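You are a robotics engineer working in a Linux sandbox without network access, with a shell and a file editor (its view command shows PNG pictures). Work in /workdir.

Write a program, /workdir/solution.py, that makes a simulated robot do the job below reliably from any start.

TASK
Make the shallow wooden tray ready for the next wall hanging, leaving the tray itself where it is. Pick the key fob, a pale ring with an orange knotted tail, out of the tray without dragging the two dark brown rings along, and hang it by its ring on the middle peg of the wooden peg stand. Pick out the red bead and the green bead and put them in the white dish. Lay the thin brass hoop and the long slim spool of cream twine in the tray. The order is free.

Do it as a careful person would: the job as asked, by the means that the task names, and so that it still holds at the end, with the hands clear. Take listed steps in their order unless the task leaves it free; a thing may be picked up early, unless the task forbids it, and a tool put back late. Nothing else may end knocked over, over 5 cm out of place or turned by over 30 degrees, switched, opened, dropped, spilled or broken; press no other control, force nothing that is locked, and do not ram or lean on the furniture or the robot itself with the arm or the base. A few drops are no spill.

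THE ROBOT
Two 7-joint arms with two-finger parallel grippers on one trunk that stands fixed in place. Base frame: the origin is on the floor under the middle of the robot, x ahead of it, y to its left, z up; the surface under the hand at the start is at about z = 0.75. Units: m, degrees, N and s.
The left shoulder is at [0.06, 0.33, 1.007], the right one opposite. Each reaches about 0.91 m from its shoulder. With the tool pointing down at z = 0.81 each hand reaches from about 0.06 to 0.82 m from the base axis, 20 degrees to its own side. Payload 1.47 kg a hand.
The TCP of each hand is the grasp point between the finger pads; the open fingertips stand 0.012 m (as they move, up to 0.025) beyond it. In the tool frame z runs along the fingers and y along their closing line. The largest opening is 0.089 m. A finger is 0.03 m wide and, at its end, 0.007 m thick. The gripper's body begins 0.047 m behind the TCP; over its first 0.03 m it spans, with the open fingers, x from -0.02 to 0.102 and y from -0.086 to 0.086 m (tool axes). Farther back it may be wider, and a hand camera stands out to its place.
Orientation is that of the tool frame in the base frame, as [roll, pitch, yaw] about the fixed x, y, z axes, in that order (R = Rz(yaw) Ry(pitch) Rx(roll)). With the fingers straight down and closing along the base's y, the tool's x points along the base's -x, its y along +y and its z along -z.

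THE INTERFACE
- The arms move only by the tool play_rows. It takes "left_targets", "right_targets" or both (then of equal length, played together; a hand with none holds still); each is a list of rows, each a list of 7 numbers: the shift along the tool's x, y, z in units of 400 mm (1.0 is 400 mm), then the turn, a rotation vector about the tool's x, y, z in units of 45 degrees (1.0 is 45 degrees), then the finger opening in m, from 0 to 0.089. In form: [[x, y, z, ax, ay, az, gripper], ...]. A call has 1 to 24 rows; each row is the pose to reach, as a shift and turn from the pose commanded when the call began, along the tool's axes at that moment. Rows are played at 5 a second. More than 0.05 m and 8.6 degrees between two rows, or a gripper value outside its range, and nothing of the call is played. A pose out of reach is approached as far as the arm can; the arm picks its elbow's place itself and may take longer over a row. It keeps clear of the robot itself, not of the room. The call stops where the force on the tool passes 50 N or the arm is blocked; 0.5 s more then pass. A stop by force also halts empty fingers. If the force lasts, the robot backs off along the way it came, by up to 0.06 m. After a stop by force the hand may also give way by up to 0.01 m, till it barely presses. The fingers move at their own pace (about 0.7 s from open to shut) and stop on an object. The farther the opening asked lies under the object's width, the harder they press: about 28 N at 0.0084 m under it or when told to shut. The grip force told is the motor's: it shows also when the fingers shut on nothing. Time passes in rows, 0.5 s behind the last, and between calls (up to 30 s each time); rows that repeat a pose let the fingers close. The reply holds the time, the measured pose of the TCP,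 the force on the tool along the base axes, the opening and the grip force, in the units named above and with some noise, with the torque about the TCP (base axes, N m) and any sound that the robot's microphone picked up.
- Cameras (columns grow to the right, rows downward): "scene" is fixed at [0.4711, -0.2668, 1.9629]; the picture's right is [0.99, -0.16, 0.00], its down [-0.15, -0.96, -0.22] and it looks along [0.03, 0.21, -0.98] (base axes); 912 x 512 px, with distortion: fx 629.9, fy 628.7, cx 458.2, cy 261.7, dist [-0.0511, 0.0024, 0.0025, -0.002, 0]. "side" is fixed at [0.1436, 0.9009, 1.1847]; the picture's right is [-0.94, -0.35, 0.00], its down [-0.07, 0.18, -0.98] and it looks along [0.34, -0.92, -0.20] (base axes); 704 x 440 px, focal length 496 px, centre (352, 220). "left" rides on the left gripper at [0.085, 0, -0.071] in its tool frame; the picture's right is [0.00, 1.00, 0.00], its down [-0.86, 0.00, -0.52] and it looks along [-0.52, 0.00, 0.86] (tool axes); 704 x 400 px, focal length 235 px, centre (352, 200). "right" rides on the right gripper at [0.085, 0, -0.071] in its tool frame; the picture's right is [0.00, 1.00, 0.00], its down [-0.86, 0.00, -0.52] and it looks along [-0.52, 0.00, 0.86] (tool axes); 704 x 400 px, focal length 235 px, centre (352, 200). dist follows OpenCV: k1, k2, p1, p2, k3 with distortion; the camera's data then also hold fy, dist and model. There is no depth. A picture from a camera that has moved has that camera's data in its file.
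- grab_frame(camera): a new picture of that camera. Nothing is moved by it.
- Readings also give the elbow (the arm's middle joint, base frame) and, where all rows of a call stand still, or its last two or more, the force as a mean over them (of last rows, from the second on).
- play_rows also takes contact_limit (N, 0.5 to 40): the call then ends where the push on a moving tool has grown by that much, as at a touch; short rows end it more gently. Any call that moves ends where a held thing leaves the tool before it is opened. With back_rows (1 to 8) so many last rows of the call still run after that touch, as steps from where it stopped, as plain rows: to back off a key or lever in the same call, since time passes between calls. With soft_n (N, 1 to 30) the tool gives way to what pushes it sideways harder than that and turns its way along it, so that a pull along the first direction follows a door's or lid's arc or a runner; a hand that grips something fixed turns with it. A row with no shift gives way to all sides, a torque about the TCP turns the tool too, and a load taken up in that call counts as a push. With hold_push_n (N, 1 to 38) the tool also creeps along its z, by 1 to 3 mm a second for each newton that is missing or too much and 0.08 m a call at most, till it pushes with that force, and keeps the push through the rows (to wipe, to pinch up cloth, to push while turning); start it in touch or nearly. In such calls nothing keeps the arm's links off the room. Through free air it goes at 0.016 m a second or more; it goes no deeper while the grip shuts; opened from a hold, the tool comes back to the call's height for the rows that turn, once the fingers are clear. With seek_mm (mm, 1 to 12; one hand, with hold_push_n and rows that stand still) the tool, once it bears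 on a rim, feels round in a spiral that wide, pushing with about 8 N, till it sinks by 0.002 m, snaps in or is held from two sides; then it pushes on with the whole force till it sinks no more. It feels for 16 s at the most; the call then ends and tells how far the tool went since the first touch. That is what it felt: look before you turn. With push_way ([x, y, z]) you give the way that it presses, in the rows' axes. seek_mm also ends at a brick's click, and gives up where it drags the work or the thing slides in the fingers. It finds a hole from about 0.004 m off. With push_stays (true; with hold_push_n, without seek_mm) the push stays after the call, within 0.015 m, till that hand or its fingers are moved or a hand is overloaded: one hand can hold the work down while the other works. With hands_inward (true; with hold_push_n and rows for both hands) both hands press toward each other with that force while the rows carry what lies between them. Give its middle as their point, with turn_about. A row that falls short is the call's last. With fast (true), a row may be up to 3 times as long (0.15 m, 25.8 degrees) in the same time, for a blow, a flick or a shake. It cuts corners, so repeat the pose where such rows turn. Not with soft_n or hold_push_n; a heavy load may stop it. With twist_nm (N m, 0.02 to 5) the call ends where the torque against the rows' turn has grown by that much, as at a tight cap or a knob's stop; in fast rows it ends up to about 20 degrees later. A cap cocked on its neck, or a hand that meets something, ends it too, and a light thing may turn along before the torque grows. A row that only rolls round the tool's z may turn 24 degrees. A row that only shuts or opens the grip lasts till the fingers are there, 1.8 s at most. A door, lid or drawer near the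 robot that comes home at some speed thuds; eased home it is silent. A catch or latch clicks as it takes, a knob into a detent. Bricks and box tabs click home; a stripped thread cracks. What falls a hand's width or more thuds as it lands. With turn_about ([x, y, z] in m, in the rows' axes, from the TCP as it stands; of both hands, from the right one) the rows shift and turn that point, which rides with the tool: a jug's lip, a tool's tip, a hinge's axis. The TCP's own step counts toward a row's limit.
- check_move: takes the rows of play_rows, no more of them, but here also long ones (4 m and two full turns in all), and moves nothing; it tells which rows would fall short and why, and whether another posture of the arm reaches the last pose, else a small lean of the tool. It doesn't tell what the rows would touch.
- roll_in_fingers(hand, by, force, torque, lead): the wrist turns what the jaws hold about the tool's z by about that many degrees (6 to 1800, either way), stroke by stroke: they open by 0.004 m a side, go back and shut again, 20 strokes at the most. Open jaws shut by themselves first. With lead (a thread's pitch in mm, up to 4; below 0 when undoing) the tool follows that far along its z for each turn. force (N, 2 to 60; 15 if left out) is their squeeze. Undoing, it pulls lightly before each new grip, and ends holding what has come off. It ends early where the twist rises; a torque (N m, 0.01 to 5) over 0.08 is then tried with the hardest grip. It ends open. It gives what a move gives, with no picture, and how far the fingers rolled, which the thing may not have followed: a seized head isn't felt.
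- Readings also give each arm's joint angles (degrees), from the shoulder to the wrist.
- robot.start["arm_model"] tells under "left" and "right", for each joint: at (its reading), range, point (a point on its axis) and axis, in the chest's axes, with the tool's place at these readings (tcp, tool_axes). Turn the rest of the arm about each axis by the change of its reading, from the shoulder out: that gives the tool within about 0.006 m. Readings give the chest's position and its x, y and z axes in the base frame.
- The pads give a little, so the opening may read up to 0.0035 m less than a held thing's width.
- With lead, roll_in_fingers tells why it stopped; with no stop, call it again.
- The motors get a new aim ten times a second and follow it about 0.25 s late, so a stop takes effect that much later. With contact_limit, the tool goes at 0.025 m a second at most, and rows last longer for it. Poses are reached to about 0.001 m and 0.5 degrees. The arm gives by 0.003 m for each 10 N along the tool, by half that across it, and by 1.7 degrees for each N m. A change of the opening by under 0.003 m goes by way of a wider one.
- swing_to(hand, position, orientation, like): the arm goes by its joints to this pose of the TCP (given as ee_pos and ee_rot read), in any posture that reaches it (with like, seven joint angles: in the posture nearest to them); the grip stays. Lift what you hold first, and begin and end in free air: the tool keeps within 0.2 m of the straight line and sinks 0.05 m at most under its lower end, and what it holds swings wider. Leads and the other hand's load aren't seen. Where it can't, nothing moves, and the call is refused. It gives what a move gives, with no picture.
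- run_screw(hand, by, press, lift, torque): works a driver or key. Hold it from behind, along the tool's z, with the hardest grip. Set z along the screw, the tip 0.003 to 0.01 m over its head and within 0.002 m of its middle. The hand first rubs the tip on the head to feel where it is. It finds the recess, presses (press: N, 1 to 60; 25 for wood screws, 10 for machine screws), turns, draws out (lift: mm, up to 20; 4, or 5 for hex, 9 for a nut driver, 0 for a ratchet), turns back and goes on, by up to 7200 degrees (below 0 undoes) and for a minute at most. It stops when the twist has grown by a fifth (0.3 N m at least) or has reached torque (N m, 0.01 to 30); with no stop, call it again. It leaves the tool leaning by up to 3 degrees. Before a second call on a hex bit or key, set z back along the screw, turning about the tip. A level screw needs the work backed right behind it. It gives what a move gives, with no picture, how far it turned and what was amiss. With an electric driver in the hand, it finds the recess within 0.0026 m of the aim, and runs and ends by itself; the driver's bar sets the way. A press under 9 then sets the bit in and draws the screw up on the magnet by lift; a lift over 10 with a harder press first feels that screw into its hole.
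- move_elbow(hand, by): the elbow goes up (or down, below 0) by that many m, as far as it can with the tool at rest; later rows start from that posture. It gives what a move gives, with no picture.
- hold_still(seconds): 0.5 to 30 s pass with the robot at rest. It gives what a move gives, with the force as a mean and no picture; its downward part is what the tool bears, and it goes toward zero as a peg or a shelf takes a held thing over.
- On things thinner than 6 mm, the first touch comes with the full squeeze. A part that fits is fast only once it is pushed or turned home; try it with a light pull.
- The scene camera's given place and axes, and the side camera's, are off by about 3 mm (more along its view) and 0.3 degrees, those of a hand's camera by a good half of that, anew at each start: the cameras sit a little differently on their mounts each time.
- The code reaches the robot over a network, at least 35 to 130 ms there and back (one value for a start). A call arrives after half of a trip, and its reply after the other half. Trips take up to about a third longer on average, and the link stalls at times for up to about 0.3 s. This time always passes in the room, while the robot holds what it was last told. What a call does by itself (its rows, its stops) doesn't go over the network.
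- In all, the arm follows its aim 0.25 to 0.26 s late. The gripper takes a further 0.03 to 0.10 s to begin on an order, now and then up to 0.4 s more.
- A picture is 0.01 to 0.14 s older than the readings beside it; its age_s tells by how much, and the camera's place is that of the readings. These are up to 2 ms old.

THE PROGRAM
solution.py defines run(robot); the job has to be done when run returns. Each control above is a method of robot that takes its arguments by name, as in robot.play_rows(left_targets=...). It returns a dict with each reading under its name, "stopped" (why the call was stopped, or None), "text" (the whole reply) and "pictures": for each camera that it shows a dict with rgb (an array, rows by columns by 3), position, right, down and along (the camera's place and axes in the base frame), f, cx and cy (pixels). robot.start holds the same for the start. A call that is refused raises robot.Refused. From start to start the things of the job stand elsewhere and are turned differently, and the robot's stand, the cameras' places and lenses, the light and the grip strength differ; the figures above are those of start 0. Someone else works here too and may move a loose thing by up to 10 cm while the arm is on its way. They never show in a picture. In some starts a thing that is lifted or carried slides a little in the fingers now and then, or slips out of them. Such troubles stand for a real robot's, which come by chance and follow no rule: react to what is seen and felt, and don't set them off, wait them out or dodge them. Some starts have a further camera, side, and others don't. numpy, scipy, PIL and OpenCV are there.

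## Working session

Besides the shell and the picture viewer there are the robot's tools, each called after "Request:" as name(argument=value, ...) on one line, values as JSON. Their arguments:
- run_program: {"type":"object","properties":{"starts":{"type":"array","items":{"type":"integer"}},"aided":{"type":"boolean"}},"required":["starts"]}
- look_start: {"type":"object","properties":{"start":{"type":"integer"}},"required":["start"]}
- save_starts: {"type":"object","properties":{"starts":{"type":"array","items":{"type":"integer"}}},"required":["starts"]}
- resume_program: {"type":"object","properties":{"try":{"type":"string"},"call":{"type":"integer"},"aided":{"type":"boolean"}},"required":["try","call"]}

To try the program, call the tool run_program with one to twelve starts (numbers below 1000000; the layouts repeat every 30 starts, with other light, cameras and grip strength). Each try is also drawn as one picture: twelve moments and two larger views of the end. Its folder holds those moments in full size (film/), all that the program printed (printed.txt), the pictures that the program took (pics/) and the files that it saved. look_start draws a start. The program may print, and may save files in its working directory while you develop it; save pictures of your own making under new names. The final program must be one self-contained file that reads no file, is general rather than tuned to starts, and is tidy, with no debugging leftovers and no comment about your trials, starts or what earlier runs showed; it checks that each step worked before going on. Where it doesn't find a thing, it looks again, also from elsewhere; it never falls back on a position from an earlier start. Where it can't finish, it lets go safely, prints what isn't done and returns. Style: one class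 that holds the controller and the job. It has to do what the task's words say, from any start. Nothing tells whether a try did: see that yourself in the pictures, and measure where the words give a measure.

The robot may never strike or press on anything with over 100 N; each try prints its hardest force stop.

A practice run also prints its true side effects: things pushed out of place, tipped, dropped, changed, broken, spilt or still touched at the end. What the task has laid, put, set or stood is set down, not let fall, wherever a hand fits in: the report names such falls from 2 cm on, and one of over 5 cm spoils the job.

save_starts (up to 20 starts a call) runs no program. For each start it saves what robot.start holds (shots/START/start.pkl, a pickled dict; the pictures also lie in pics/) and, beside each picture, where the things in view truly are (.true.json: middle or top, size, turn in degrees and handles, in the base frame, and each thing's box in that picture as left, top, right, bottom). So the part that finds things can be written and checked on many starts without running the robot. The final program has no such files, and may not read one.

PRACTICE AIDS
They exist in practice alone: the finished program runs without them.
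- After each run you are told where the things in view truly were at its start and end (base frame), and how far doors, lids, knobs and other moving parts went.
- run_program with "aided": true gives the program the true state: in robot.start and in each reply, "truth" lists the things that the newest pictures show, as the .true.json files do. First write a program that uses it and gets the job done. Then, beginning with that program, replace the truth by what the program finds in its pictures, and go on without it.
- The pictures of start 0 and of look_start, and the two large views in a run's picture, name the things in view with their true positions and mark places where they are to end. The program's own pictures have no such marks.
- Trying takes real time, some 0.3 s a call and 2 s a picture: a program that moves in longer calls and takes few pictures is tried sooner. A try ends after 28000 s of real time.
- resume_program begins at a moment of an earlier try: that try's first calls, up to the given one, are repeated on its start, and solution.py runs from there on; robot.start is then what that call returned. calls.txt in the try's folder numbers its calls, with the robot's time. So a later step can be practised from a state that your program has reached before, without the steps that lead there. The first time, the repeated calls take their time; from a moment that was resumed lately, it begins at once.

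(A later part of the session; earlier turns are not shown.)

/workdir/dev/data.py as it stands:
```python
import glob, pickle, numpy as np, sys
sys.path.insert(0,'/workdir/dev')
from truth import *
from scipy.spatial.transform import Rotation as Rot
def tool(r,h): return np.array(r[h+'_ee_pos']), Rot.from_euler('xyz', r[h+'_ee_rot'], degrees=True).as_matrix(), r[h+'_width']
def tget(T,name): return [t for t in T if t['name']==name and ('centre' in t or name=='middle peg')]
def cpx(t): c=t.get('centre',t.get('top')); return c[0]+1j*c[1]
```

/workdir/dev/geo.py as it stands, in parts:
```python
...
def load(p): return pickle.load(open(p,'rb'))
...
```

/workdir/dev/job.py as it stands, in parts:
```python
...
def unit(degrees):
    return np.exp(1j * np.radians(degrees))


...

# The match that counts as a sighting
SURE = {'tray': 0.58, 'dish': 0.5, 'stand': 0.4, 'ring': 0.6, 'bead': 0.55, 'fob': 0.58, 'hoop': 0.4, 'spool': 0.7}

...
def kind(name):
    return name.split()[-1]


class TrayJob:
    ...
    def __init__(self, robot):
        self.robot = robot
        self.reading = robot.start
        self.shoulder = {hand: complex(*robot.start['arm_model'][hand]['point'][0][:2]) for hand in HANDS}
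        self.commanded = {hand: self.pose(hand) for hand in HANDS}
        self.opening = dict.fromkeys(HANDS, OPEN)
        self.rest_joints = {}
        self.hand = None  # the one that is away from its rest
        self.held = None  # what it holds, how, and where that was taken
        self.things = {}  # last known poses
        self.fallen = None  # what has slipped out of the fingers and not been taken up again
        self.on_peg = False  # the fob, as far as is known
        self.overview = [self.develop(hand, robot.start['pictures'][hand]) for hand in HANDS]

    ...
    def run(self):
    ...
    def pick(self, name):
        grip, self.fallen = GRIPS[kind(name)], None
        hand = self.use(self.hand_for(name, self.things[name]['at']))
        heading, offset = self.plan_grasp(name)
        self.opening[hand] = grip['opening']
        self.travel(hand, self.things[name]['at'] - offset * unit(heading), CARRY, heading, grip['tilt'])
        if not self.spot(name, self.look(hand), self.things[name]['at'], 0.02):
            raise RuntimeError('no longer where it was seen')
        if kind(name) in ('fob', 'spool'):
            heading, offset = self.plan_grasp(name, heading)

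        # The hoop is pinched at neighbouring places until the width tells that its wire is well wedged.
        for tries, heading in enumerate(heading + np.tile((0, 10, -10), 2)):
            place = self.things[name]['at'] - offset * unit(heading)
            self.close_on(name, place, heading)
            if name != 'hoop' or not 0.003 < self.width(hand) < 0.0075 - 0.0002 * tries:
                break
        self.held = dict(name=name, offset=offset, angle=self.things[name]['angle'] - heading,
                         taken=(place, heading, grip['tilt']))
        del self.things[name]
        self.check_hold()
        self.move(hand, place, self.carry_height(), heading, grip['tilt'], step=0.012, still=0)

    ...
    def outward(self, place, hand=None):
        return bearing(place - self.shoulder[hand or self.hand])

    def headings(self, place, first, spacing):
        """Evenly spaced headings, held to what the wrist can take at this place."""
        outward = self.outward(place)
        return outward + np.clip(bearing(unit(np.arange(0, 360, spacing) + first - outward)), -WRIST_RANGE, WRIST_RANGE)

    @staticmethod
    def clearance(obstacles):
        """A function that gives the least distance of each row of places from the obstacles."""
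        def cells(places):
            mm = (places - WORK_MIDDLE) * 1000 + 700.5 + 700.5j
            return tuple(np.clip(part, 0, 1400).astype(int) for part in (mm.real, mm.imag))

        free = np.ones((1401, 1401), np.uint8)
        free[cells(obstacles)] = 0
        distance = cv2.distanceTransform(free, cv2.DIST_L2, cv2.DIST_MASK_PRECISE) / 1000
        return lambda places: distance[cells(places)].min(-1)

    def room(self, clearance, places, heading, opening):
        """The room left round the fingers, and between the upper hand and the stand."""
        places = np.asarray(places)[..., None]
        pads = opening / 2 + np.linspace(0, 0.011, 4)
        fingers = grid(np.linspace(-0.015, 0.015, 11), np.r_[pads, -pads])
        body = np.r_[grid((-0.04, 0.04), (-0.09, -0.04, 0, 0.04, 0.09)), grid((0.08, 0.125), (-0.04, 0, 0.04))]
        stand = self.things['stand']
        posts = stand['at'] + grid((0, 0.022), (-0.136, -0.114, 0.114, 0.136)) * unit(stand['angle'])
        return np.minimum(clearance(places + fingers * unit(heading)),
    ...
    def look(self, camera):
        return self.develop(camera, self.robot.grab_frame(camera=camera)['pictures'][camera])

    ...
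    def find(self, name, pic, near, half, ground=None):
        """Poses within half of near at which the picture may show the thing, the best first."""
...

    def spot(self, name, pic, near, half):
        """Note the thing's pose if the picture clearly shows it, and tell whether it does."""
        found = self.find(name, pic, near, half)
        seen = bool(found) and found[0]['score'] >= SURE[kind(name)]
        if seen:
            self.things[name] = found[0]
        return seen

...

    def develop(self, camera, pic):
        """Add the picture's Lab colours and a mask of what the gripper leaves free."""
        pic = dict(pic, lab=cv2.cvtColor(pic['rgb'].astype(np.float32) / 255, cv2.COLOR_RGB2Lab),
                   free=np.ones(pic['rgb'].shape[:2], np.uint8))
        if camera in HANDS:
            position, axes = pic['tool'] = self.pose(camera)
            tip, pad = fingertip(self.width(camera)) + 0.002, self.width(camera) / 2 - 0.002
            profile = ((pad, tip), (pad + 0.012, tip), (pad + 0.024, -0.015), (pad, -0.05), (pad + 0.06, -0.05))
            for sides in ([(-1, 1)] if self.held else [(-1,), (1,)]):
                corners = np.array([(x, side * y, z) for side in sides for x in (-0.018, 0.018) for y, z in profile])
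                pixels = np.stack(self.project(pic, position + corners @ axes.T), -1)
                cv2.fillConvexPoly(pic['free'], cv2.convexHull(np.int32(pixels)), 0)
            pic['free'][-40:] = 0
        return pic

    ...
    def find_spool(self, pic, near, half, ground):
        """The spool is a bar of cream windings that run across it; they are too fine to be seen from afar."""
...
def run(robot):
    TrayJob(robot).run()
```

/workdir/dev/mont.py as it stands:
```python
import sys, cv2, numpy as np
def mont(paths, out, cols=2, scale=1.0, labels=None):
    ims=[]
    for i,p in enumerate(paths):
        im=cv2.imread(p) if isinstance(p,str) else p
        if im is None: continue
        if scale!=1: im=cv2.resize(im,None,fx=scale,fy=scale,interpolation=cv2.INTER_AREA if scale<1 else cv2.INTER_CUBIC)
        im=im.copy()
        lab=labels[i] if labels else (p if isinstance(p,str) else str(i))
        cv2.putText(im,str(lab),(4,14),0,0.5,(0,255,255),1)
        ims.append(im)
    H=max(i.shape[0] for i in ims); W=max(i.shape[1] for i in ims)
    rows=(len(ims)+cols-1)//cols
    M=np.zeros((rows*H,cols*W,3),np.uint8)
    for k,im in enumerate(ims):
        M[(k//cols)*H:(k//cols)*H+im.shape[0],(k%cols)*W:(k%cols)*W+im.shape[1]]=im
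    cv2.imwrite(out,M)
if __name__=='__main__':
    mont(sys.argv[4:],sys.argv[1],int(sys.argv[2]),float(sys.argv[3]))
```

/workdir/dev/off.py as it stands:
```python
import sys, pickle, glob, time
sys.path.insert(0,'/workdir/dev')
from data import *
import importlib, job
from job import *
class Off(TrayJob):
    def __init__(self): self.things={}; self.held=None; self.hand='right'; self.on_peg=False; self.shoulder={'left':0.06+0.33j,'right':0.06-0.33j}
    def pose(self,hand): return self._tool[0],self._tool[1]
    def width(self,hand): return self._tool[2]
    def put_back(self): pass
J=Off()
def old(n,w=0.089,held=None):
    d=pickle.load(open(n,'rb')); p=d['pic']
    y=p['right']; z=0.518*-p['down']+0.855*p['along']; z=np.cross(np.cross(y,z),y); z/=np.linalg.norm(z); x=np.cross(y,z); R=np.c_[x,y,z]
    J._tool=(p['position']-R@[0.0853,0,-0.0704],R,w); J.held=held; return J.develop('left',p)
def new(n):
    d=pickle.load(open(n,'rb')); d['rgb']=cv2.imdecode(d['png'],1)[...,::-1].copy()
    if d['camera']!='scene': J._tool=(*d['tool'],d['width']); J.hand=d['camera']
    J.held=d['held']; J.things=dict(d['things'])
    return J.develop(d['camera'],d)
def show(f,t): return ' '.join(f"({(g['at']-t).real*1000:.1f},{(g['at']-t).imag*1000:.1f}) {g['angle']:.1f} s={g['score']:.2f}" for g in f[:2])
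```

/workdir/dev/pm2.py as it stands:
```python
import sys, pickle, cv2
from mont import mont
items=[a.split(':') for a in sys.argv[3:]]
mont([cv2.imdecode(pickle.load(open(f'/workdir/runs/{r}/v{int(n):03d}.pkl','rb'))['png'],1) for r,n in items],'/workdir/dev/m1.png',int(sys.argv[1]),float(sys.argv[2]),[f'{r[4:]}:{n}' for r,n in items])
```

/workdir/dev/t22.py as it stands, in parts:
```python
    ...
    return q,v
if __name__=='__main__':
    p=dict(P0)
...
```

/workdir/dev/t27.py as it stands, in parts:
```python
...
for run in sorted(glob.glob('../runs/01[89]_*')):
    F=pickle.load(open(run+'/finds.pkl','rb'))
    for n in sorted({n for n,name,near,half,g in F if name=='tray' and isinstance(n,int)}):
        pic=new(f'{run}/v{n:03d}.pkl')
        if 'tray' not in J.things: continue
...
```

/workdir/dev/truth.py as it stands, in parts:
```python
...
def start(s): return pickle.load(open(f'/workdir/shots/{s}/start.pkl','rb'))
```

```bash
cd /workdir/dev && cat > t_cast.py <<'E'
from off import *
import glob, collections
from multiprocessing import Pool
def pert(rgb,mode):
    x=rgb.astype(np.float32); rng=np.random.default_rng(1)
    if mode=='warm': x*=(1.06,1,0.92)
    if mode=='cool': x*=(0.93,1,1.08)
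    if mode=='green': x*=(0.96,1.04,0.96)
    if mode=='magenta': x*=(1.04,0.96,1.04)
    if mode=='dark': x*=0.6; x+=rng.normal(0,2.5,x.shape)
    if mode=='bright': x*=1.35
    if mode=='blur': x=cv2.GaussianBlur(x,(0,0),0.9)
    if mode=='grain': x+=rng.normal(0,5,x.shape)
    return np.clip(x,0,255).astype(np.uint8)
modes=['none','warm','cool','green','magenta','dark','bright','blur','grain']
def one(run):
    cv2.setNumThreads(1)
    out=[]; seen=set()
    for n,name,near,half,ground in pickle.load(open(run+'/finds.pkl','rb')):
        if not isinstance(n,int) or half>0.2: continue
        d=pickle.load(open(f'{run}/v{n:03d}.pkl','rb'))
        key=(name,half,bool(d['held']), n>23)
        if key in seen or (name=='tray' and half==0.1): continue
        seen.add(key)
        pic=new(f'{run}/v{n:03d}.pkl'); rgb=pic['rgb']; base=None
        for m in modes:
            p=J.develop(d['camera'],dict(pic,rgb=pert(rgb,m)))
            f=J.find(name,p,near,half,ground)
            if m=='none':
                if not f or f[0]['score']<0.6*SURE[kind(name)]: break
                base=f[0]
            out.append((run[-7:],n,key,m,f[0]['score'] if f else 0,abs(f[0]['at']-base['at'])*1000 if f else 999))
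    return out
if __name__=='__main__':
    runs=sys.argv[1:]
    with Pool(2) as P: res=sum(P.map(one,runs),[])
    pickle.dump(res,open('cast.pkl','wb'))
    T=collections.defaultdict(lambda:collections.defaultdict(list))
    for r,n,key,m,s,e in res: T[key][m].append((s,e))
    print(' '*36,' '.join(f'{m:>9}' for m in modes))
    for key in sorted(T): print(f'{str(key):36}',' '.join(f"{min(s for s,e in T[key][m]):.2f}/{max(e for s,e in T[key][m]):4.0f}" for m in modes), SURE[kind(key[0])])
E
export OMP_NUM_THREADS=1; time python3 t_cast.py /workdir/runs/022_start19 /workdir/runs/022_start20 /workdir/runs/018_start5 /workdir/runs/022_start23
```

```text
                                          none      warm      cool     green   magenta      dark    bright      blur     grain
('dish', 0.1, False, False)          0.79/   0 0.00/ 999 0.81/   0 0.79/   0 0.80/   0 0.75/   1 0.80/   0 0.80/   0 0.79/   0 0.5
('dish', 0.1, False, True)           0.77/   0 0.00/ 999 0.78/   0 0.76/   0 0.77/   0 0.73/   1 0.78/   1 0.78/   0 0.77/   0 0.5
('dish', 0.12, False, False)         0.78/   0 0.00/ 999 0.79/   0 0.78/   0 0.78/   0 0.73/   1 0.80/   0 0.79/   0 0.77/   0 0.5
('dish', 0.12, True, False)          0.54/   0 0.00/ 999 0.57/   6 0.54/   0 0.56/   7 0.51/   1 0.58/   6 0.54/   0 0.53/   0 0.5
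('fob', 0.02, False, False)          0.78/   0 0.81/   0 0.70/   0 0.62/   0 0.00/ 999 0.72/   0 0.78/   0 0.78/   0 0.75/   0 0.58
('fob', 0.12, False, False)          0.78/   0 0.81/   0 0.69/   0 0.60/   0 0.36/ 102 0.71/   0 0.79/   0 0.79/   0 0.75/   0 0.58
('green bead', 0.02, False, False)   0.88/   0 0.82/   1 0.93/   0 0.95/   1 0.55/   2 0.75/   1 0.91/   1 0.90/   1 0.87/   1 0.55
('green bead', 0.12, False, False)   0.83/   0 0.71/   1 0.93/   1 0.97/   1 0.39/   4 0.65/   1 0.93/   1 0.85/   1 0.78/   1 0.55
('green bead', 0.12, False, True)    0.87/   0 0.72/   1 0.99/   1 1.00/   1 0.32/   2 0.72/   1 0.91/   0 0.88/   0 0.85/   1 0.55
('hoop', 0.02, False, False)         0.65/   0 0.66/   0 0.52/   4 0.64/   0 0.64/   0 0.53/   4 0.62/   1 0.55/   4 0.51/   4 0.4
('hoop', 0.12, False, False)         0.58/   0 0.61/   0 0.55/   0 0.59/   0 0.57/   0 0.49/   1 0.57/   0 0.60/   0 0.44/   1 0.4
('hoop', 0.12, False, True)          0.48/   0 0.45/   0 0.48/   0 0.48/   0 0.47/   0 0.36/   1 0.45/   1 0.48/   0 0.26/   1 0.4
('red bead', 0.02, False, False)     0.93/   0 0.93/   1 0.90/   1 0.88/   1 0.93/   1 0.87/   1 0.93/   1 0.93/   1 0.93/   1 0.55
('red bead', 0.12, False, False)     0.97/   0 0.98/   1 0.93/   1 0.89/   1 0.99/   1 0.78/   1 0.95/   1 0.98/   1 0.97/   1 0.55
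('red bead', 0.12, False, True)      0.94/   0 0.97/   1 0.84/   1 0.72/   1 1.00/   1 0.79/   1 0.97/   0 0.95/   1 0.94/   1 0.55
('spool', 0.02, False, False)        0.81/   0 0.80/   7 0.81/   8 0.82/   0 0.81/   0 0.79/   7 0.84/   1 0.77/   5 0.81/   0 0.7
('spool', 0.02, False, True)         0.81/   0 0.61/  25 0.80/   2 0.79/  27 0.81/   0 0.79/   1 0.82/  29 0.00/ 999 0.81/   1 0.7
('spool', 0.12, False, False)        0.61/   0 0.58/  10 0.60/   0 0.60/  10 0.61/   0 0.57/   8 0.68/  17 0.56/   1 0.60/   0 0.7
('spool', 0.12, False, True)         0.82/   0 0.81/   5 0.85/   1 0.81/   2 0.83/   0 0.81/   1 0.83/   2 0.77/   3 0.82/   0 0.7
('stand', 0.02, True, False)         0.56/   0 0.56/   0 0.56/   0 0.56/   0 0.57/   0 0.46/   0 0.60/   0 0.54/   1 0.52/   0 0.4
('stand', 0.12, False, False)        0.59/   0 0.59/   0 0.60/   1 0.59/   0 0.60/   0 0.50/   1 0.63/   0 0.58/   1 0.56/   1 0.4
('stand', 0.12, False, True)         0.58/   0 0.58/   1 0.58/   1 0.58/   0 0.58/   1 0.49/   1 0.62/   0 0.57/   1 0.55/   1 0.4
('stand', 0.13, True, False)         0.55/   0 0.55/   1 0.56/   0 0.55/   0 0.56/   0 0.46/   0 0.59/   0 0.53/   2 0.52/   1 0.4
('tray', 0.12, False, False)         0.69/   0 0.69/   0 0.69/   0 0.69/   0 0.69/   0 0.63/   2 0.70/   2 0.69/   0 0.67/   0 0.58
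('tray', 0.12, True, False)          0.61/   0 0.61/   0 0.61/   0 0.61/   0 0.61/   0 0.56/   1 0.63/   0 0.61/   0 0.60/   1 0.58
('tray', 0.12, True, True)           0.46/   0 0.46/   0 0.46/   0 0.46/   0 0.46/   0 0.42/   0 0.47/   0 0.46/   0 0.45/   0 0.58
real	4m19.812s
user	8m9.805s
sys	0m2.795s
```

```bash
cd /workdir/dev && cat > t_wb.py <<'E'
from off import *
rows=[]
for s in range(40):
    st=pickle.load(open(f'/workdir/shots/{s}/start.pkl','rb'))
    line=[]
    for cam in ('left','right','scene'):
        rgb=st['pictures'][cam]['rgb'].astype(np.float32)
        if cam!='scene': rgb=rgb[:300]
        x=cv2.blur(rgb,(5,5)).reshape(-1,3); x=x[x.max(1)<245]
        m=x.min(1); sel=x[m>np.percentile(m,92)]
        w=np.median(sel,0); line+= [w[0]/w[1],w[2]/w[1],w[1]]
    rows.append(line); print(s,np.round(line,2).tolist())
rows=np.array(rows); print(np.round(rows.mean(0),3),np.round(rows.std(0),3),np.round(rows.min(0),2),np.round(rows.max(0),2),sep='\n')
E
python3 t_wb.py
```

```text
0 [1.0199999809265137, 0.9599999785423279, 215.67999267578125, 1.0299999713897705, 0.949999988079071, 205.83999633789062, 1.0299999713897705, 0.9599999785423279, 227.8800048828125]
1 [1.0, 0.9700000286102295, 214.44000244140625, 1.0700000524520874, 0.9300000071525574, 179.60000610351562, 1.059999942779541, 0.9399999976158142, 185.47999572753906]
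2 [0.9900000095367432, 0.9800000190734863, 215.1999969482422, 1.0299999713897705, 0.9599999785423279, 180.27999877929688, 1.0199999809265137, 0.9700000286102295, 210.44000244140625]
3 [1.090000033378601, 0.9300000071525574, 159.0800018310547, 1.0700000524520874, 0.9399999976158142, 167.72000122070312, 1.0199999809265137, 0.9900000095367432, 201.16000366210938]
4 [1.0399999618530273, 0.9300000071525574, 227.44000244140625, 1.0700000524520874, 0.8999999761581421, 215.24000549316406, 1.0, 0.949999988079071, 233.8000030517578]
5 [1.059999942779541, 0.9200000166893005, 196.9600067138672, 1.0700000524520874, 0.9300000071525574, 203.0, 1.0399999618530273, 0.9599999785423279, 194.60000610351562]
6 [1.0299999713897705, 0.9599999785423279, 185.44000244140625, 1.0199999809265137, 0.9800000190734863, 176.47999572753906, 1.0299999713897705, 0.9700000286102295, 194.27999877929688]
7 [1.0499999523162842, 0.9399999976158142, 188.52000427246094, 1.0299999713897705, 0.949999988079071, 187.9199981689453, 1.0, 0.9800000190734863, 196.9199981689453]
8 [1.0299999713897705, 0.9399999976158142, 170.1199951171875, 1.0399999618530273, 0.9300000071525574, 175.72000122070312, 0.9800000190734863, 0.9599999785423279, 182.24000549316406]
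9 [1.0, 0.9599999785423279, 213.9199981689453, 0.9900000095367432, 0.949999988079071, 171.8800048828125, 1.0700000524520874, 0.9200000166893005, 168.8800048828125]
10 [1.0499999523162842, 0.949999988079071, 219.39999389648438, 1.0499999523162842, 0.9399999976158142, 181.24000549316406, 1.0800000429153442, 0.9399999976158142, 161.9199981689453]
11 [1.0199999809265137, 0.949999988079071, 191.0800018310547, 1.0099999904632568, 0.9399999976158142, 198.8000030517578, 1.0299999713897705, 0.9599999785423279, 204.63999938964844]
12 [0.949999988079071, 1.0099999904632568, 195.8000030517578, 1.059999942779541, 0.9399999976158142, 193.0, 1.0399999618530273, 0.9700000286102295, 187.44000244140625]
13 [1.0399999618530273, 0.9399999976158142, 209.9600067138672, 1.0399999618530273, 0.9399999976158142, 177.1199951171875, 1.0299999713897705, 0.9700000286102295, 189.60000610351562]
14 [1.0800000429153442, 0.8899999856948853, 199.44000244140625, 1.0700000524520874, 0.8999999761581421, 187.72000122070312, 1.0499999523162842, 0.9200000166893005, 193.60000610351562]
15 [1.0700000524520874, 0.9399999976158142, 212.39999389648438, 1.0800000429153442, 0.9200000166893005, 205.32000732421875, 1.0499999523162842, 0.949999988079071, 223.39999389648438]
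16 [0.9800000190734863, 0.9800000190734863, 187.36000061035156, 1.0499999523162842, 0.9399999976158142, 186.0800018310547, 1.090000033378601, 0.9399999976158142, 195.27999877929688]
17 [1.059999942779541, 0.9200000166893005, 220.60000610351562, 0.9900000095367432, 0.9900000095367432, 213.1199951171875, 1.0199999809265137, 0.9599999785423279, 199.0]
18 [0.9700000286102295, 1.0099999904632568, 176.67999267578125, 0.949999988079071, 1.0099999904632568, 167.9600067138672, 0.9800000190734863, 1.0099999904632568, 173.44000244140625]
19 [1.0099999904632568, 1.0299999713897705, 188.0800018310547, 1.0, 1.0299999713897705, 194.32000732421875, 0.9200000166893005, 1.059999942779541, 210.0399932861328]
20 [1.0800000429153442, 0.9300000071525574, 217.9199981689453, 1.0099999904632568, 0.9800000190734863, 230.0, 1.0, 0.9900000095367432, 229.32000732421875]
21 [1.0499999523162842, 0.9200000166893005, 207.83999633789062, 0.9800000190734863, 0.9599999785423279, 221.9600067138672, 1.0199999809265137, 0.949999988079071, 217.0399932861328]
22 [1.0, 0.9900000095367432, 235.44000244140625, 0.9800000190734863, 0.9700000286102295, 206.75999450683594, 0.9900000095367432, 0.9900000095367432, 225.63999938964844]
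23 [1.0199999809265137, 0.9300000071525574, 207.75999450683594, 1.0800000429153442, 0.9100000262260437, 161.55999755859375, 1.1100000143051147, 0.8899999856948853, 185.9600067138672]
24 [1.0700000524520874, 0.9599999785423279, 179.0, 1.0499999523162842, 0.9599999785423279, 153.75999450683594, 1.0099999904632568, 0.9900000095367432, 169.16000366210938]
25 [1.0, 0.9800000190734863, 191.8000030517578, 1.0199999809265137, 0.9700000286102295, 165.63999938964844, 1.0099999904632568, 0.9599999785423279, 181.36000061035156]
26 [1.0099999904632568, 0.9800000190734863, 201.32000732421875, 1.0299999713897705, 0.949999988079071, 198.0800018310547, 1.100000023841858, 0.9200000166893005, 207.36000061035156]
27 [1.0199999809265137, 0.9800000190734863, 180.47999572753906, 1.0399999618530273, 0.9700000286102295, 188.55999755859375, 1.0099999904632568, 0.9900000095367432, 203.75999450683594]
28 [1.0700000524520874, 0.8999999761581421, 191.36000061035156, 1.0299999713897705, 0.9399999976158142, 223.1199951171875, 1.0700000524520874, 0.9200000166893005, 209.39999389648438]
29 [1.0399999618530273, 0.949999988079071, 183.9600067138672, 0.9700000286102295, 0.9700000286102295, 187.24000549316406, 1.0, 1.0099999904632568, 225.47999572753906]
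30 [1.0399999618530273, 0.9800000190734863, 208.0399932861328, 1.0199999809265137, 0.9599999785423279, 198.36000061035156, 1.0299999713897705, 0.9800000190734863, 206.0]
31 [1.0099999904632568, 1.0199999809265137, 187.67999267578125, 1.0499999523162842, 0.9900000095367432, 180.47999572753906, 1.0199999809265137, 1.0, 204.60000610351562]
32 [1.0399999618530273, 0.9300000071525574, 156.39999389648438, 1.0499999523162842, 0.9399999976158142, 191.47999572753906, 1.0399999618530273, 0.9300000071525574, 166.75999450683594]
33 [1.0399999618530273, 0.9599999785423279, 211.72000122070312, 1.0199999809265137, 0.9700000286102295, 202.75999450683594, 1.0099999904632568, 0.9900000095367432, 212.32000732421875]
34 [1.0399999618530273, 0.9200000166893005, 178.16000366210938, 1.0299999713897705, 0.9200000166893005, 169.75999450683594, 1.090000033378601, 0.9100000262260437, 177.44000244140625]
35 [0.9800000190734863, 1.0299999713897705, 223.32000732421875, 1.0099999904632568, 1.0099999904632568, 185.32000732421875, 0.9800000190734863, 1.0299999713897705, 218.83999633789062]
36 [1.0399999618530273, 0.949999988079071, 208.1999969482422, 1.0099999904632568, 0.9700000286102295, 232.55999755859375, 1.0199999809265137, 0.9700000286102295, 188.67999267578125]
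37 [1.0399999618530273, 0.9599999785423279, 211.83999633789062, 1.0700000524520874, 0.949999988079071, 170.8800048828125, 1.0499999523162842, 0.9800000190734863, 190.24000549316406]
38 [1.0499999523162842, 0.949999988079071, 167.83999633789062, 1.059999942779541, 0.9399999976158142, 193.16000366210938, 1.059999942779541, 0.9700000286102295, 197.0]
39 [1.0800000429153442, 0.9300000071525574, 157.67999267578125, 1.0099999904632568, 0.9599999785423279, 204.47999572753906, 1.0199999809265137, 0.9700000286102295, 193.27999877929688]
[  1.031   0.956 197.384   1.03    0.954 190.857   1.029   0.966 198.592]
[ 0.033  0.033 19.689  0.032  0.028 18.717  0.036  0.032 18.191]
[  0.95   0.89 156.4    0.95   0.9  153.76   0.92   0.89 161.92]
[  1.09   1.03 235.44   1.08   1.03 232.56   1.11   1.06 233.8 ]
```

```bash
cd /workdir/dev && python3 - <<'E'
s=open('job.py').read()
def rep(a,b,n=1):
    global s
    assert s.count(a)==n,(a,s.count(a))
    s=s.replace(a,b)
rep("""        self.overview = [""","""        self.gains = {camera: self.white_balance(pic['rgb']) for camera, pic in robot.start['pictures'].items()}
        self.overview = [""")
rep("""    def develop(self, camera, pic):
        \"\"\"Add the picture's Lab colours and a mask of what the gripper leaves free.\"\"\"
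        pic = dict(pic, lab=cv2.cvtColor(pic['rgb'].astype(np.float32) / 255, cv2.COLOR_RGB2Lab),
""","""    @staticmethod
    def white_balance(rgb):
        \"\"\"Gains against a camera's colour cast: they give the palest things in view the tint of plain cloth.\"\"\"
        pixels = cv2.blur(rgb[:-100], (5, 5)).reshape(-1, 3)
        pixels = pixels[pixels.max(1) < 245]
        white = np.median(pixels[pixels.min(1) >= np.percentile(pixels.min(1), 92)], 0)
        return np.clip(CLOTH_TINT * white[1] / white, 0.88, 1.12)

    def develop(self, camera, pic):
        \"\"\"Add the picture's Lab colours and a mask of what the gripper leaves free.\"\"\"
        rgb = np.where(pic['rgb'].min(-1, keepdims=True) > 250, 1, pic['rgb'] * self.gains[camera] / 255).clip(0, 1)
        pic = dict(pic, lab=cv2.cvtColor(np.float32(rgb), cv2.COLOR_RGB2Lab),
""")
rep("""# The match that counts as a sighting
""","""# The match that counts as a sighting, and the colour that the pictures are balanced to
CLOTH_TINT = np.array([1.03, 1, 0.955])
""")
rep("""        if not self.spot(name, self.look(hand), self.things[name]['at'], 0.02):
            raise RuntimeError('no longer where it was seen')
        if kind(name) in ('fob', 'spool'):
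""","""        seen = self.things[name]['at']
        if not self.spot(name, self.look(hand), seen, 0.04 if name == 'spool' else 0.02, strictness=0.85):
            raise RuntimeError('no longer where it was seen')
        if name == 'spool':  # from here its near end shows too poorly to tell the place along its length
            way = unit(self.things[name]['angle'])
            self.things[name]['at'] -= ((self.things[name]['at'] - seen) / way).real * way
        if name in ('fob', 'spool'):
""")
rep("def spot(self, name, pic, near, half):","def spot(self, name, pic, near, half, strictness=1):")
rep("found[0]['score'] >= SURE[kind(name)]\n        if seen","found[0]['score'] >= strictness * SURE[kind(name)]\n        if seen")
open('job.py','w').write(s)
o=open('off.py').read()
o=o.replace("self.on_peg=False;","self.on_peg=False; self.gains=dict.fromkeys(('left','right','scene'),np.ones(3));")
open('off.py','w').write(o)
E
cat > t_cast2.py <<'E'
from off import *
import glob, collections
from multiprocessing import Pool
modes=['raw','wb']
def one(run):
    cv2.setNumThreads(1)
    st=pickle.load(open(f"/workdir/shots/{run.split('start')[1]}/start.pkl",'rb'))
    G={'wb':{c:J.white_balance(p['rgb']) for c,p in st['pictures'].items()},'raw':dict.fromkeys(('left','right','scene'),np.ones(3))}
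    out=[]; seen=set()
    for n,name,near,half,ground in pickle.load(open(run+'/finds.pkl','rb')):
        if not isinstance(n,int) or half>0.2 or name in('tray','stand'): continue
        d=pickle.load(open(f'{run}/v{n:03d}.pkl','rb'))
        key=(name,half,bool(d['held']), 'spool' in d['things'] and abs(d['things']['spool']['at']-d['things']['tray']['at'])<0.1)
        if key in seen: continue
        base=None
        for m in modes:
            J.gains=G[m]; p=new(f'{run}/v{n:03d}.pkl')
            f=J.find(name,p,near,half,ground)
            if m=='raw':
                if not f or f[0]['score']<0.6*SURE[kind(name)] or abs(f[0]['at']-near)>0.04: break
                base=f[0]; seen.add(key)
            out.append((run[-7:],n,key,m,f[0]['score'] if f else 0,abs(f[0]['at']-base['at'])*1000 if f else 999, f[1]['score'] if len(f)>1 else 0))
    return out
if __name__=='__main__':
    runs=[r for r in sorted(glob.glob('/workdir/runs/01[89]*')+glob.glob('/workdir/runs/02[12]*'))]
    with Pool(2) as P: res=sum(P.map(one,runs),[])
    pickle.dump(res,open('cast.pkl','wb'))
    T=collections.defaultdict(lambda:collections.defaultdict(list))
    for r,n,key,m,s,e,s2 in res: T[key][m].append((s,e,s2))
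    for key in sorted(T): print(f'{str(key):50}',len(T[key]['wb']),' | '.join(f"{min(v[0] for v in T[key][m]):.2f} {np.median([v[0] for v in T[key][m]]):.2f} e{max(v[1] for v in T[key][m]):3.0f} 2nd {max(v[2] for v in T[key][m]):.2f}" for m in modes), SURE[kind(key[0])])
E
export OMP_NUM_THREADS=1; time python3 t_cast2.py
```

```text
('dish', 0.1, False, False)                        22 0.40 0.81 e  0 2nd 0.35 | 0.40 0.81 e  0 2nd 0.35 0.5
('dish', 0.1, False, np.True_)                     22 0.77 0.80 e  0 2nd 0.29 | 0.76 0.80 e  0 2nd 0.29 0.5
('dish', 0.12, False, False)                       22 0.78 0.85 e  0 2nd 0.31 | 0.79 0.85 e  0 2nd 0.31 0.5
('dish', 0.12, True, False)                        22 0.54 0.66 e  0 2nd 0.40 | 0.54 0.65 e  0 2nd 0.40 0.5
('fob', 0.02, False, False)                        22 0.66 0.82 e  0 2nd 0.49 | 0.79 0.81 e  0 2nd 0.24 0.58
('fob', 0.12, False, False)                        22 0.68 0.82 e  0 2nd 0.54 | 0.79 0.81 e  0 2nd 0.54 0.58
('fob', 0.12, False, np.True_)                     1 0.58 0.58 e  0 2nd 0.51 | 0.56 0.56 e  0 2nd 0.50 0.58
('green bead', 0.02, False, False)                 22 0.88 0.97 e  0 2nd 1.00 | 0.89 0.97 e  1 2nd 1.02 0.55
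('green bead', 0.12, False, False)                 22 0.85 0.97 e  0 2nd 0.00 | 0.94 0.98 e  1 2nd 0.00 0.55
('green bead', 0.12, False, np.True_)              22 0.87 0.97 e  0 2nd 0.00 | 0.92 0.97 e  1 2nd 0.00 0.55
('hoop', 0.02, False, False)                       22 0.65 0.92 e  0 2nd 0.65 | 0.65 0.91 e  0 2nd 0.65 0.4
('hoop', 0.12, False, False)                       22 0.58 0.89 e  0 2nd 0.14 | 0.59 0.88 e  0 2nd 0.16 0.4
('hoop', 0.12, False, np.True_)                    21 0.48 0.64 e  0 2nd 0.21 | 0.47 0.63 e  0 2nd 0.22 0.4
('red bead', 0.02, False, False)                   22 0.89 0.93 e  0 2nd 0.96 | 0.91 0.94 e  1 2nd 0.00 0.55
('red bead', 0.12, False, False)                   22 0.84 0.99 e  0 2nd 1.00 | 0.90 0.99 e  1 2nd 1.00 0.55
('red bead', 0.12, False, np.True_)                21 0.79 0.93 e  0 2nd 1.00 | 0.84 0.92 e  1 2nd 1.00 0.55
('spool', 0.02, False, np.False_)                  22 0.80 0.83 e  0 2nd 0.83 | 0.80 0.82 e 25 2nd 0.82 0.7
('spool', 0.02, False, np.True_)                   6 0.71 0.82 e  0 2nd 0.00 | 0.72 0.83 e  7 2nd 0.00 0.7
('spool', 0.12, False, False)                      22 0.54 0.86 e  0 2nd 0.51 | 0.53 0.86 e  7 2nd 0.76 0.7
('spool', 0.12, False, np.True_)                   22 0.74 0.84 e  0 2nd 0.52 | 0.74 0.84 e  2 2nd 0.53 0.7
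real	2m51.450s
user	4m55.343s
sys	0m3.946s
```

```bash
cd /workdir/dev && python3 - <<'E'
import pickle
for r in pickle.load(open('cast.pkl','rb')):
    if r[2][0]=='spool' and r[2][1]==0.12 and (r[4]<0.78 or r[6]>0.55): print(r)
    if r[2][0]=='fob' and r[6]>0.5: print(r)
E
grep -h "find spool in [0-9]* half 0.12" ../runs/022*/printed.txt ../runs/019*/printed.txt | cut -c1-120
```

```text
('_start4', 2, ('fob', 0.12, False, False), 'raw', 0.8291091459439995, np.float64(0.0), 0.5046268366694132)
('_start4', 2, ('fob', 0.12, False, False), 'wb', 0.8139956009830253, np.float64(0.007625245011847658), 0.5001063409905567)
('_start5', 2, ('fob', 0.12, False, False), 'raw', 0.8225212271374821, np.float64(0.0), 0.5338629461149635)
('_start5', 2, ('fob', 0.12, False, False), 'wb', 0.7871235177386976, np.float64(0.0858068224893391), 0.5107205090397925)
('start10', 20, ('spool', 0.12, False, False), 'raw', np.float64(0.7615231671788375), np.float64(0.0), np.float64(0.4945461522371541))
('start10', 20, ('spool', 0.12, False, False), 'wb', np.float64(0.7671031142436391), np.float64(0.12999033357848738), np.float64(0.6872465852866255))
('start12', 2, ('fob', 0.12, False, False), 'raw', 0.8306064974092856, np.float64(0.0), 0.5424697265942862)
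('start12', 2, ('fob', 0.12, False, False), 'wb', 0.8037618419155126, np.float64(0.06232684808555988), 0.5274070510347785)
('start12', 50, ('fob', 0.12, False, np.True_), 'raw', 0.5781259437124037, np.float64(0.0), 0.5132527190953535)
('_start8', 26, ('spool', 0.12, False, np.True_), 'raw', np.float64(0.7649448066096064), np.float64(0.0), np.float64(0.20079204465576775))
('_start8', 26, ('spool', 0.12, False, np.True_), 'wb', np.float64(0.7639541979045618), np.float64(0.3831497426586238), np.float64(0.35830816604943444))
('start14', 45, ('spool', 0.12, False, False), 'raw', np.float64(0.6004182184502678), np.float64(0.0), np.float64(0.501124876001366))
('start14', 45, ('spool', 0.12, False, False), 'wb', np.float64(0.6215726640097305), np.float64(6.70727136234058), np.float64(0.4970897553828559))
('start15', 2, ('fob', 0.12, False, False), 'raw', 0.869035282439294, np.float64(0.0), 0.5176955793008514)
('start15', 2, ('fob', 0.12, False, False), 'wb', 0.8336769572199005, np.float64(0.032025986593261904), 0.5089442836334199)
('start15', 45, ('spool', 0.12, False, False), 'wb', np.float64(0.8845172663252863), np.float64(0.2589384021825956), np.float64(0.7639489766176695))
('start16', 46, ('spool', 0.12, False, np.True_), 'raw', np.float64(0.7446563010492221), np.float64(0.0), np.float64(0.2275576327446888))
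('start16', 46, ('spool', 0.12, False, np.True_), 'wb', np.float64(0.7396671868722122), np.float64(0.15174310338426092), np.float64(0.22908306473020829))
('start18', 2, ('fob', 0.12, False, False), 'wb', 0.7962734099487356, np.float64(0.02139578138403858), 0.533957925984865)
('start18', 52, ('spool', 0.12, False, np.True_), 'wb', np.float64(0.7722332034087744), np.float64(1.3645227714334491), np.float64(0.21804912895432751))
('start21', 2, ('fob', 0.12, False, False), 'raw', 0.7368208992383766, np.float64(0.0), 0.5056436627326394)
('start21', 2, ('fob', 0.12, False, False), 'wb', 0.7890448104970211, np.float64(0.06350012359596524), 0.542750445905591)
('start21', 20, ('spool', 0.12, False, False), 'raw', np.float64(0.5367059612088119), np.float64(0.0), np.float64(0.48817662597478434))
('start21', 20, ('spool', 0.12, False, False), 'wb', np.float64(0.527392817653531), np.float64(0.7337661296270565), np.float64(0.4862556186211951))
('start22', 2, ('fob', 0.12, False, False), 'wb', 0.8197839638006297, np.float64(0.08719730116207726), 0.5063894133341766)
('start23', 21, ('spool', 0.12, False, False), 'raw', np.float64(0.5814899178669019), np.float64(0.0), np.float64(0.42843300966359565))
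('start23', 21, ('spool', 0.12, False, False), 'wb', np.float64(0.5754409364252829), np.float64(3.0089487787856086), np.float64(0.43070773976948074))
    find spool in 20 half 0.12: 0.665+0.270j a=148 s=0.90 | 0.639+0.371j a=91 s=0.50 0.6s
    find spool in 21 half 0.12: 0.664+0.269j a=149 s=0.87 | 0.643+0.366j a=89 s=0.47 0.6s
    find spool in 24 half 0.12: 0.321+0.066j a=142 s=0.87 | 0.288-0.021j a=79 s=0.27 0.6s
    find spool in 25 half 0.12: 0.321+0.067j a=142 s=0.87 0.6s
    find spool in 20 half 0.12: 0.665+0.318j a=149 s=0.90 | 0.647+0.404j a=101 s=0.52 0.6s
    find spool in 21 half 0.12: 0.663+0.318j a=150 s=0.87 | 0.640+0.419j a=91 s=0.49 0.6s
    find spool in 24 half 0.12: 0.321+0.115j a=143 s=0.82 0.6s
    find spool in 25 half 0.12: 0.321+0.115j a=143 s=0.83 | 0.470+0.068j a=106 s=0.27 0.6s
    find spool in 20 half 0.12: 0.508+0.526j a=103 s=0.54 | 0.522+0.466j a=100 s=0.49 0.6s
    find spool in 21 half 0.12: 0.766+0.266j a=149 s=0.88 | 0.739+0.363j a=96 s=0.53 0.6s
    find spool in 22 half 0.12: 0.764+0.268j a=150 s=0.86 | 0.742+0.367j a=95 s=0.48 0.6s
    find spool in 25 half 0.12: 0.373+0.050j a=127 s=0.83 | 0.511+0.036j a=128 s=0.25 0.6s
    find spool in 26 half 0.12: 0.373+0.051j a=127 s=0.85 0.6s
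    find spool in 20 half 0.12: 0.767+0.269j a=149 s=0.92 | 0.742+0.368j a=91 s=0.51 0.6s
    find spool in 21 half 0.12: 0.769+0.267j a=150 s=0.89 | 0.745+0.367j a=91 s=0.49 0.6s
    find spool in 24 half 0.12: 0.400+0.024j a=102 s=0.79 | 0.493+0.030j a=3 s=0.37 0.6s
    find spool in 25 half 0.12: 0.397+0.025j a=98 s=0.80 | 0.493+0.031j a=3 s=0.38 0.6s
    find spool in 20 half 0.12: 0.442+0.591j a=97 s=0.61 | 0.471+0.519j a=100 s=0.46 0.6s
    find spool in 21 half 0.12: 0.444+0.594j a=97 s=0.58 | 0.473+0.521j a=100 s=0.43 0.7s
    find spool in 22 half 0.12: 0.718+0.320j a=147 s=0.89 | 0.692+0.423j a=90 s=0.52 0.6s
    find spool in 23 half 0.12: 0.716+0.320j a=148 s=0.89 | 0.692+0.419j a=92 s=0.46 0.5s
    find spool in 26 half 0.12: 0.346+0.185j a=122 s=0.87 0.6s
    find spool in 27 half 0.12: 0.346+0.186j a=123 s=0.86 0.6s
    find spool in 22 half 0.12: 0.768+0.271j a=149 s=0.87 | 0.742+0.373j a=94 s=0.51 0.5s
    find spool in 23 half 0.12: 0.767+0.269j a=149 s=0.87 | 0.750+0.352j a=102 s=0.49 0.6s
    find spool in 26 half 0.12: 0.390+0.078j a=119 s=0.84 | 0.485+0.091j a=4 s=0.36 0.6s
    find spool in 27 half 0.12: 0.389+0.079j a=119 s=0.84 | 0.485+0.090j a=3 s=0.35 0.6s
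    find spool in 19 half 0.12: e=(7.5,-7.7) a=151/-124 s=0.71 | e=(-30.3,8.5) a=157/-124 s=0.64 0.5s
    find spool in 20 half 0.12: e=(19.7,-14.0) a=155/-124 s=0.76 | e=(-16.5,80.2) a=100/-124 s=0.49 0.5s
    find spool in 23 half 0.12: e=(1.9,-1.2) a=102/171 s=0.79 | e=(85.1,-31.9) a=82/171 s=0.25 0.5s
    find spool in 24 half 0.12: e=(2.2,-1.5) a=102/171 s=0.78 | e=(84.5,-34.5) a=81/171 s=0.26 0.6s
    find spool in 20 half 0.12: e=(0.7,0.2) a=149/-124 s=0.86 | e=(-25.0,101.9) a=89/-124 s=0.53 0.5s
    find spool in 21 half 0.12: e=(-1.1,1.1) a=149/-124 s=0.86 | e=(-17.1,85.3) a=100/-124 s=0.49 0.5s
    find spool in 24 half 0.12: e=(2.8,-3.3) a=113/-180 s=0.78 0.6s
    find spool in 25 half 0.12: e=(2.5,-1.6) a=112/-180 s=0.80 | e=(27.2,90.3) a=65/-180 s=0.31 0.5s
    find spool in 39 half 0.12: e=(-2.4,-3.4) a=149/-124 s=0.93 | e=(-29.2,104.8) a=98/-124 s=0.50 0.6s
    find spool in 40 half 0.12: e=(-1.4,-3.6) a=150/-124 s=0.85 | e=(-26.0,95.2) a=93/-124 s=0.44 0.6s
    find spool in 44 half 0.12: e=(-2.4,-2.0) a=152/-124 s=0.86 | e=(-8.5,87.1) a=93/-124 s=0.52 0.5s
    find spool in 48 half 0.12: e=(1.4,0.5) a=82/164 s=0.85 0.6s
    find spool in 49 half 0.12: e=(3.0,7.1) a=82/164 s=0.83 | e=(138.2,-13.8) a=89/164 s=0.44 0.6s
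    find spool in 20 half 0.12: e=(3.6,-0.9) a=151/-124 s=0.94 | e=(-23.7,101.4) a=96/-124 s=0.50 0.5s
    find spool in 21 half 0.12: e=(2.3,-0.9) a=150/-124 s=0.85 | e=(-14.7,81.5) a=102/-124 s=0.48 0.6s
    find spool in 24 half 0.12: e=(-0.1,-1.1) a=104/172 s=0.81 | e=(92.6,9.7) a=90/172 s=0.29 0.6s
    find spool in 25 half 0.12: e=(0.0,-0.9) a=104/172 s=0.83 | e=(92.1,7.5) a=90/172 s=0.30 0.5s
    find spool in 22 half 0.12: e=(2.2,-1.4) a=148/-124 s=0.89 | e=(-15.1,85.4) a=101/-124 s=0.49 0.4s
    find spool in 23 half 0.12: e=(0.3,-2.5) a=150/-124 s=0.87 | e=(-23.3,94.8) a=93/-124 s=0.46 0.4s
    find spool in 26 half 0.12: e=(-2.5,-0.7) a=108/176 s=0.76 | e=(91.3,-0.8) a=108/176 s=0.20 0.6s
    find spool in 27 half 0.12: e=(-2.5,-0.3) a=108/176 s=0.78 | e=(90.7,-0.7) a=109/176 s=0.20 0.4s
    find spool in 20 half 0.12: e=(0.8,0.3) a=148/-124 s=0.91 | e=(-14.7,87.6) a=101/-124 s=0.51 0.5s
    find spool in 21 half 0.12: e=(0.2,-0.7) a=149/-124 s=0.90 | e=(-15.9,81.6) a=100/-124 s=0.50 0.5s
    find spool in 25 half 0.12: e=(3.0,-4.4) a=117/128 s=0.82 | e=(85.9,-1.0) a=90/128 s=0.52 0.6s
    find spool in 26 half 0.12: e=(3.3,-3.6) a=115/128 s=0.81 | e=(87.4,-4.0) a=89/128 s=0.51 0.6s
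```

```bash
cd /workdir/dev && python3 pm2.py 2 1 019_start10:19 019_start10:20 022_start23:20 022_start21:20
```

```text
(no output)
```

View /workdir/dev/m1.png

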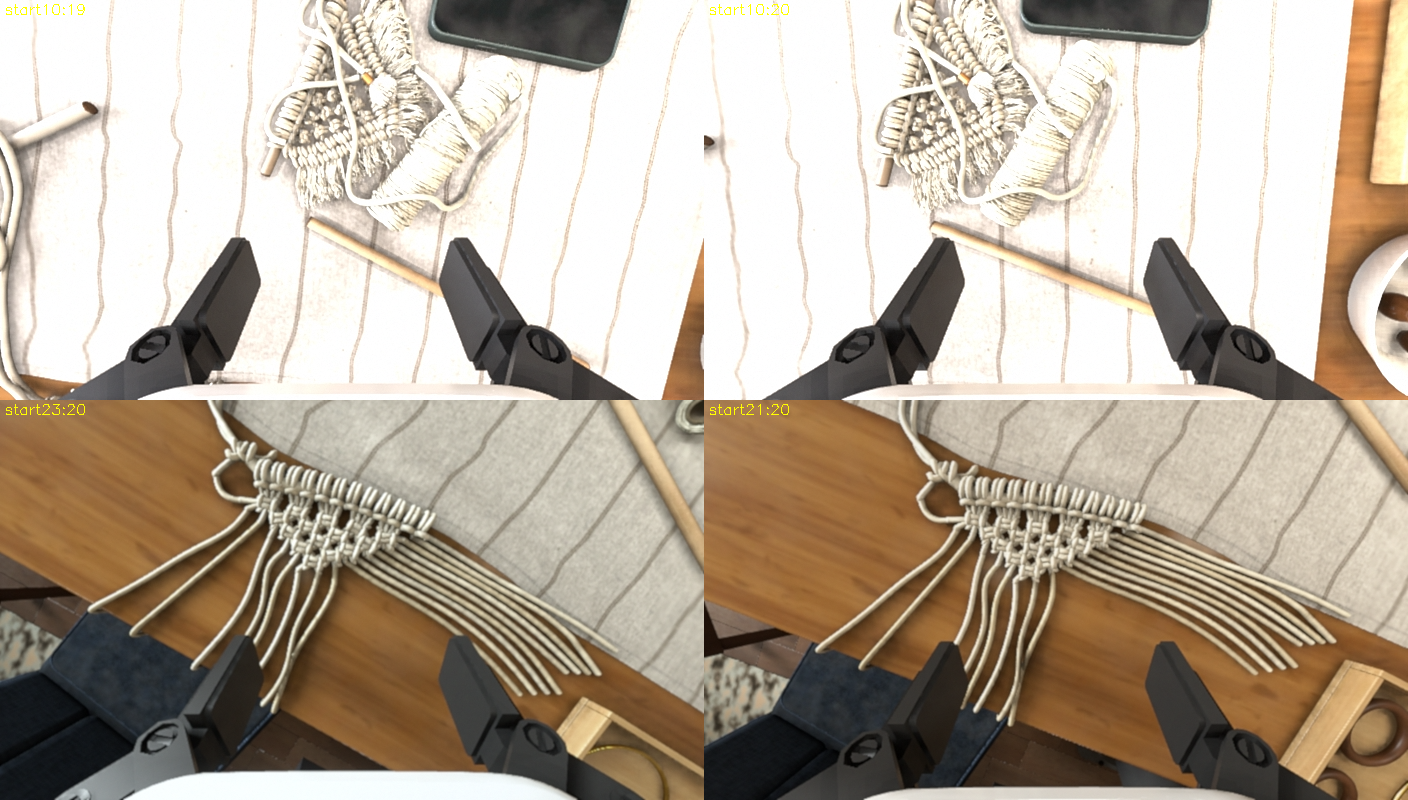

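```bash
cd /workdir/dev && cat > mk_spool.py <<'E'
from off import *
import glob, re, json
items=[]
for run in sorted(glob.glob('/workdir/runs/01[7-9]*')+glob.glob('/workdir/runs/02*')):
    s=int(run.split('start')[1])
    if s>39: continue
    st=pickle.load(open(f"/workdir/shots/{s}/start.pkl",'rb'))
    G={c:J.white_balance(p['rgb']) for c,p in st['pictures'].items()}
    log=open(run+'/printed.txt').read()
    k=0
    for n,name,near,half,ground in pickle.load(open(run+'/finds.pkl','rb')):
        if name!='spool' or not isinstance(n,int): continue
        f=f'{run}/v{n:03d}.pkl'; d=pickle.load(open(f,'rb'))
        if d['camera']=='scene' or d['tool'][0][2]>0.9: continue
        t=[t for t in d['truth'] or [] if t['name']=='twine spool' and 'centre' in t]
        if t: tr=(complex(*t[0]['centre'][:2]),t[0]['yaw']+90)
        else:
            m=re.search(rf'find spool in {n} half [\d.]+: ([\d.+-]+j) a=(\d+) s=([\d.]+)',log)
            tr=(complex(m[1]),float(m[2])) if m and float(m[3])>0.7 and half>0.1 else None
            if half<0.1: continue
        k+=1
        if '017' in run and k>6: continue
        items.append((f,G,near,half,ground,tr))
pickle.dump(items,open('spool_set.pkl','wb')); print(len(items), sum(i[5] is None for i in items))
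E
python3 mk_spool.py; cat > t_sp.py <<'E'
from off import *
from multiprocessing import Pool
import importlib
items=pickle.load(open('spool_set.pkl','rb'))
def variants(rgb):
    yield 'none',rgb
    if ALL:
        yield 'bright',np.clip(rgb*1.15,0,255).astype(np.uint8)
        yield 'blur',cv2.GaussianBlur(rgb,(0,0),0.6)
        yield 'dark',np.clip(rgb*0.7+np.random.default_rng(0).normal(0,2,rgb.shape),0,255).astype(np.uint8)
ALL='all' in sys.argv
if len(sys.argv)>1 and sys.argv[1]!='all':
    Off.find_spool=importlib.import_module(sys.argv[1]).find_spool
def one(it):
    cv2.setNumThreads(1)
    f,G,near,half,ground,tr=it; J.gains=G; pic=new(f); out=[]
    for m,rgb in variants(pic['rgb']):
        p=J.develop(pic['camera'],dict(pic,rgb=rgb))
        fo=J.find_spool(p,near,0.12 if half>0.1 else 0.04,ground)
        vis=tr and abs(tr[0]-near)<0.045
        good=[g for g in fo if tr and abs(g['at']-tr[0])<0.045]; bad=[g for g in fo if not tr or abs(g['at']-tr[0])>0.06]
        e=(good[0]['at']-tr[0])/unit(good[0]['angle'])*1000 if good else 99
        out.append((f[14:-4],m,half,vis,good[0]['score'] if good else 0,e,max([g['score'] for g in bad],default=0)))
    return out
if __name__=='__main__':
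    with Pool(2) as P: res=sum(P.map(one,items),[])
    for m in dict.fromkeys(r[1] for r in res):
        for half in (0.12,0.02):
            R=[r for r in res if r[1]==m and r[2]==half]; V=[r for r in R if r[3]]
            print(m,half,len(V),'true',np.round(np.percentile([r[4] for r in V],[0,5,50]),2),'along',np.round(np.percentile([abs(np.real(r[5])) for r in V],[50,90,100])),'across',np.round(np.percentile([abs(np.imag(r[5])) for r in V],[50,100]),1),'false',np.round(np.percentile([r[6] for r in R],[90,100]),2),
                  'worst',min(V,key=lambda r:r[4])[0],max(R,key=lambda r:r[6])[0])
E
export OMP_NUM_THREADS=1; time python3 t_sp.py all
```

```text
158 3
none 0.12 89 true [0.74 0.78 0.85] along [ 1.  4. 24.] across [1.5 4.5] false [0.53 0.62] worst 021_start16/v046 021_start14/v045
none 0.02 35 true [0.72 0.78 0.83] along [ 4. 11. 26.] across [1.2 2.5] false [0.56 0.59] worst 021_start16/v047 021_start17/v060
bright 0.12 89 true [0.58 0.78 0.86] along [ 1.  5. 21.] across [1.5 6.8] false [0.54 0.62] worst 019_start10/v020 021_start14/v045
bright 0.02 35 true [0.72 0.79 0.83] along [ 4. 18. 26.] across [1.3 3.5] false [0.55 0.61] worst 021_start16/v047 021_start17/v060
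blur 0.12 89 true [0.69 0.77 0.85] along [ 1.  4. 24.] across [1.4 4.5] false [0.52 0.61] worst 019_start10/v020 021_start14/v045
blur 0.02 35 true [0.68 0.76 0.83] along [ 4. 16. 25.] across [1.  3.3] false [0.54 0.57] worst 021_start16/v047 021_start17/v060
dark 0.12 89 true [0.68 0.78 0.85] along [ 1.  4. 12.] across [1.4 4.4] false [0.52 0.61] worst 019_start10/v020 021_start14/v045
dark 0.02 35 true [0.71 0.77 0.83] along [ 4.  9. 25.] across [1.  2.5] false [0.51 0.57] worst 021_start16/v047 021_start16/v044
real	2m44.224s
user	5m8.743s
sys	0m9.879s
```

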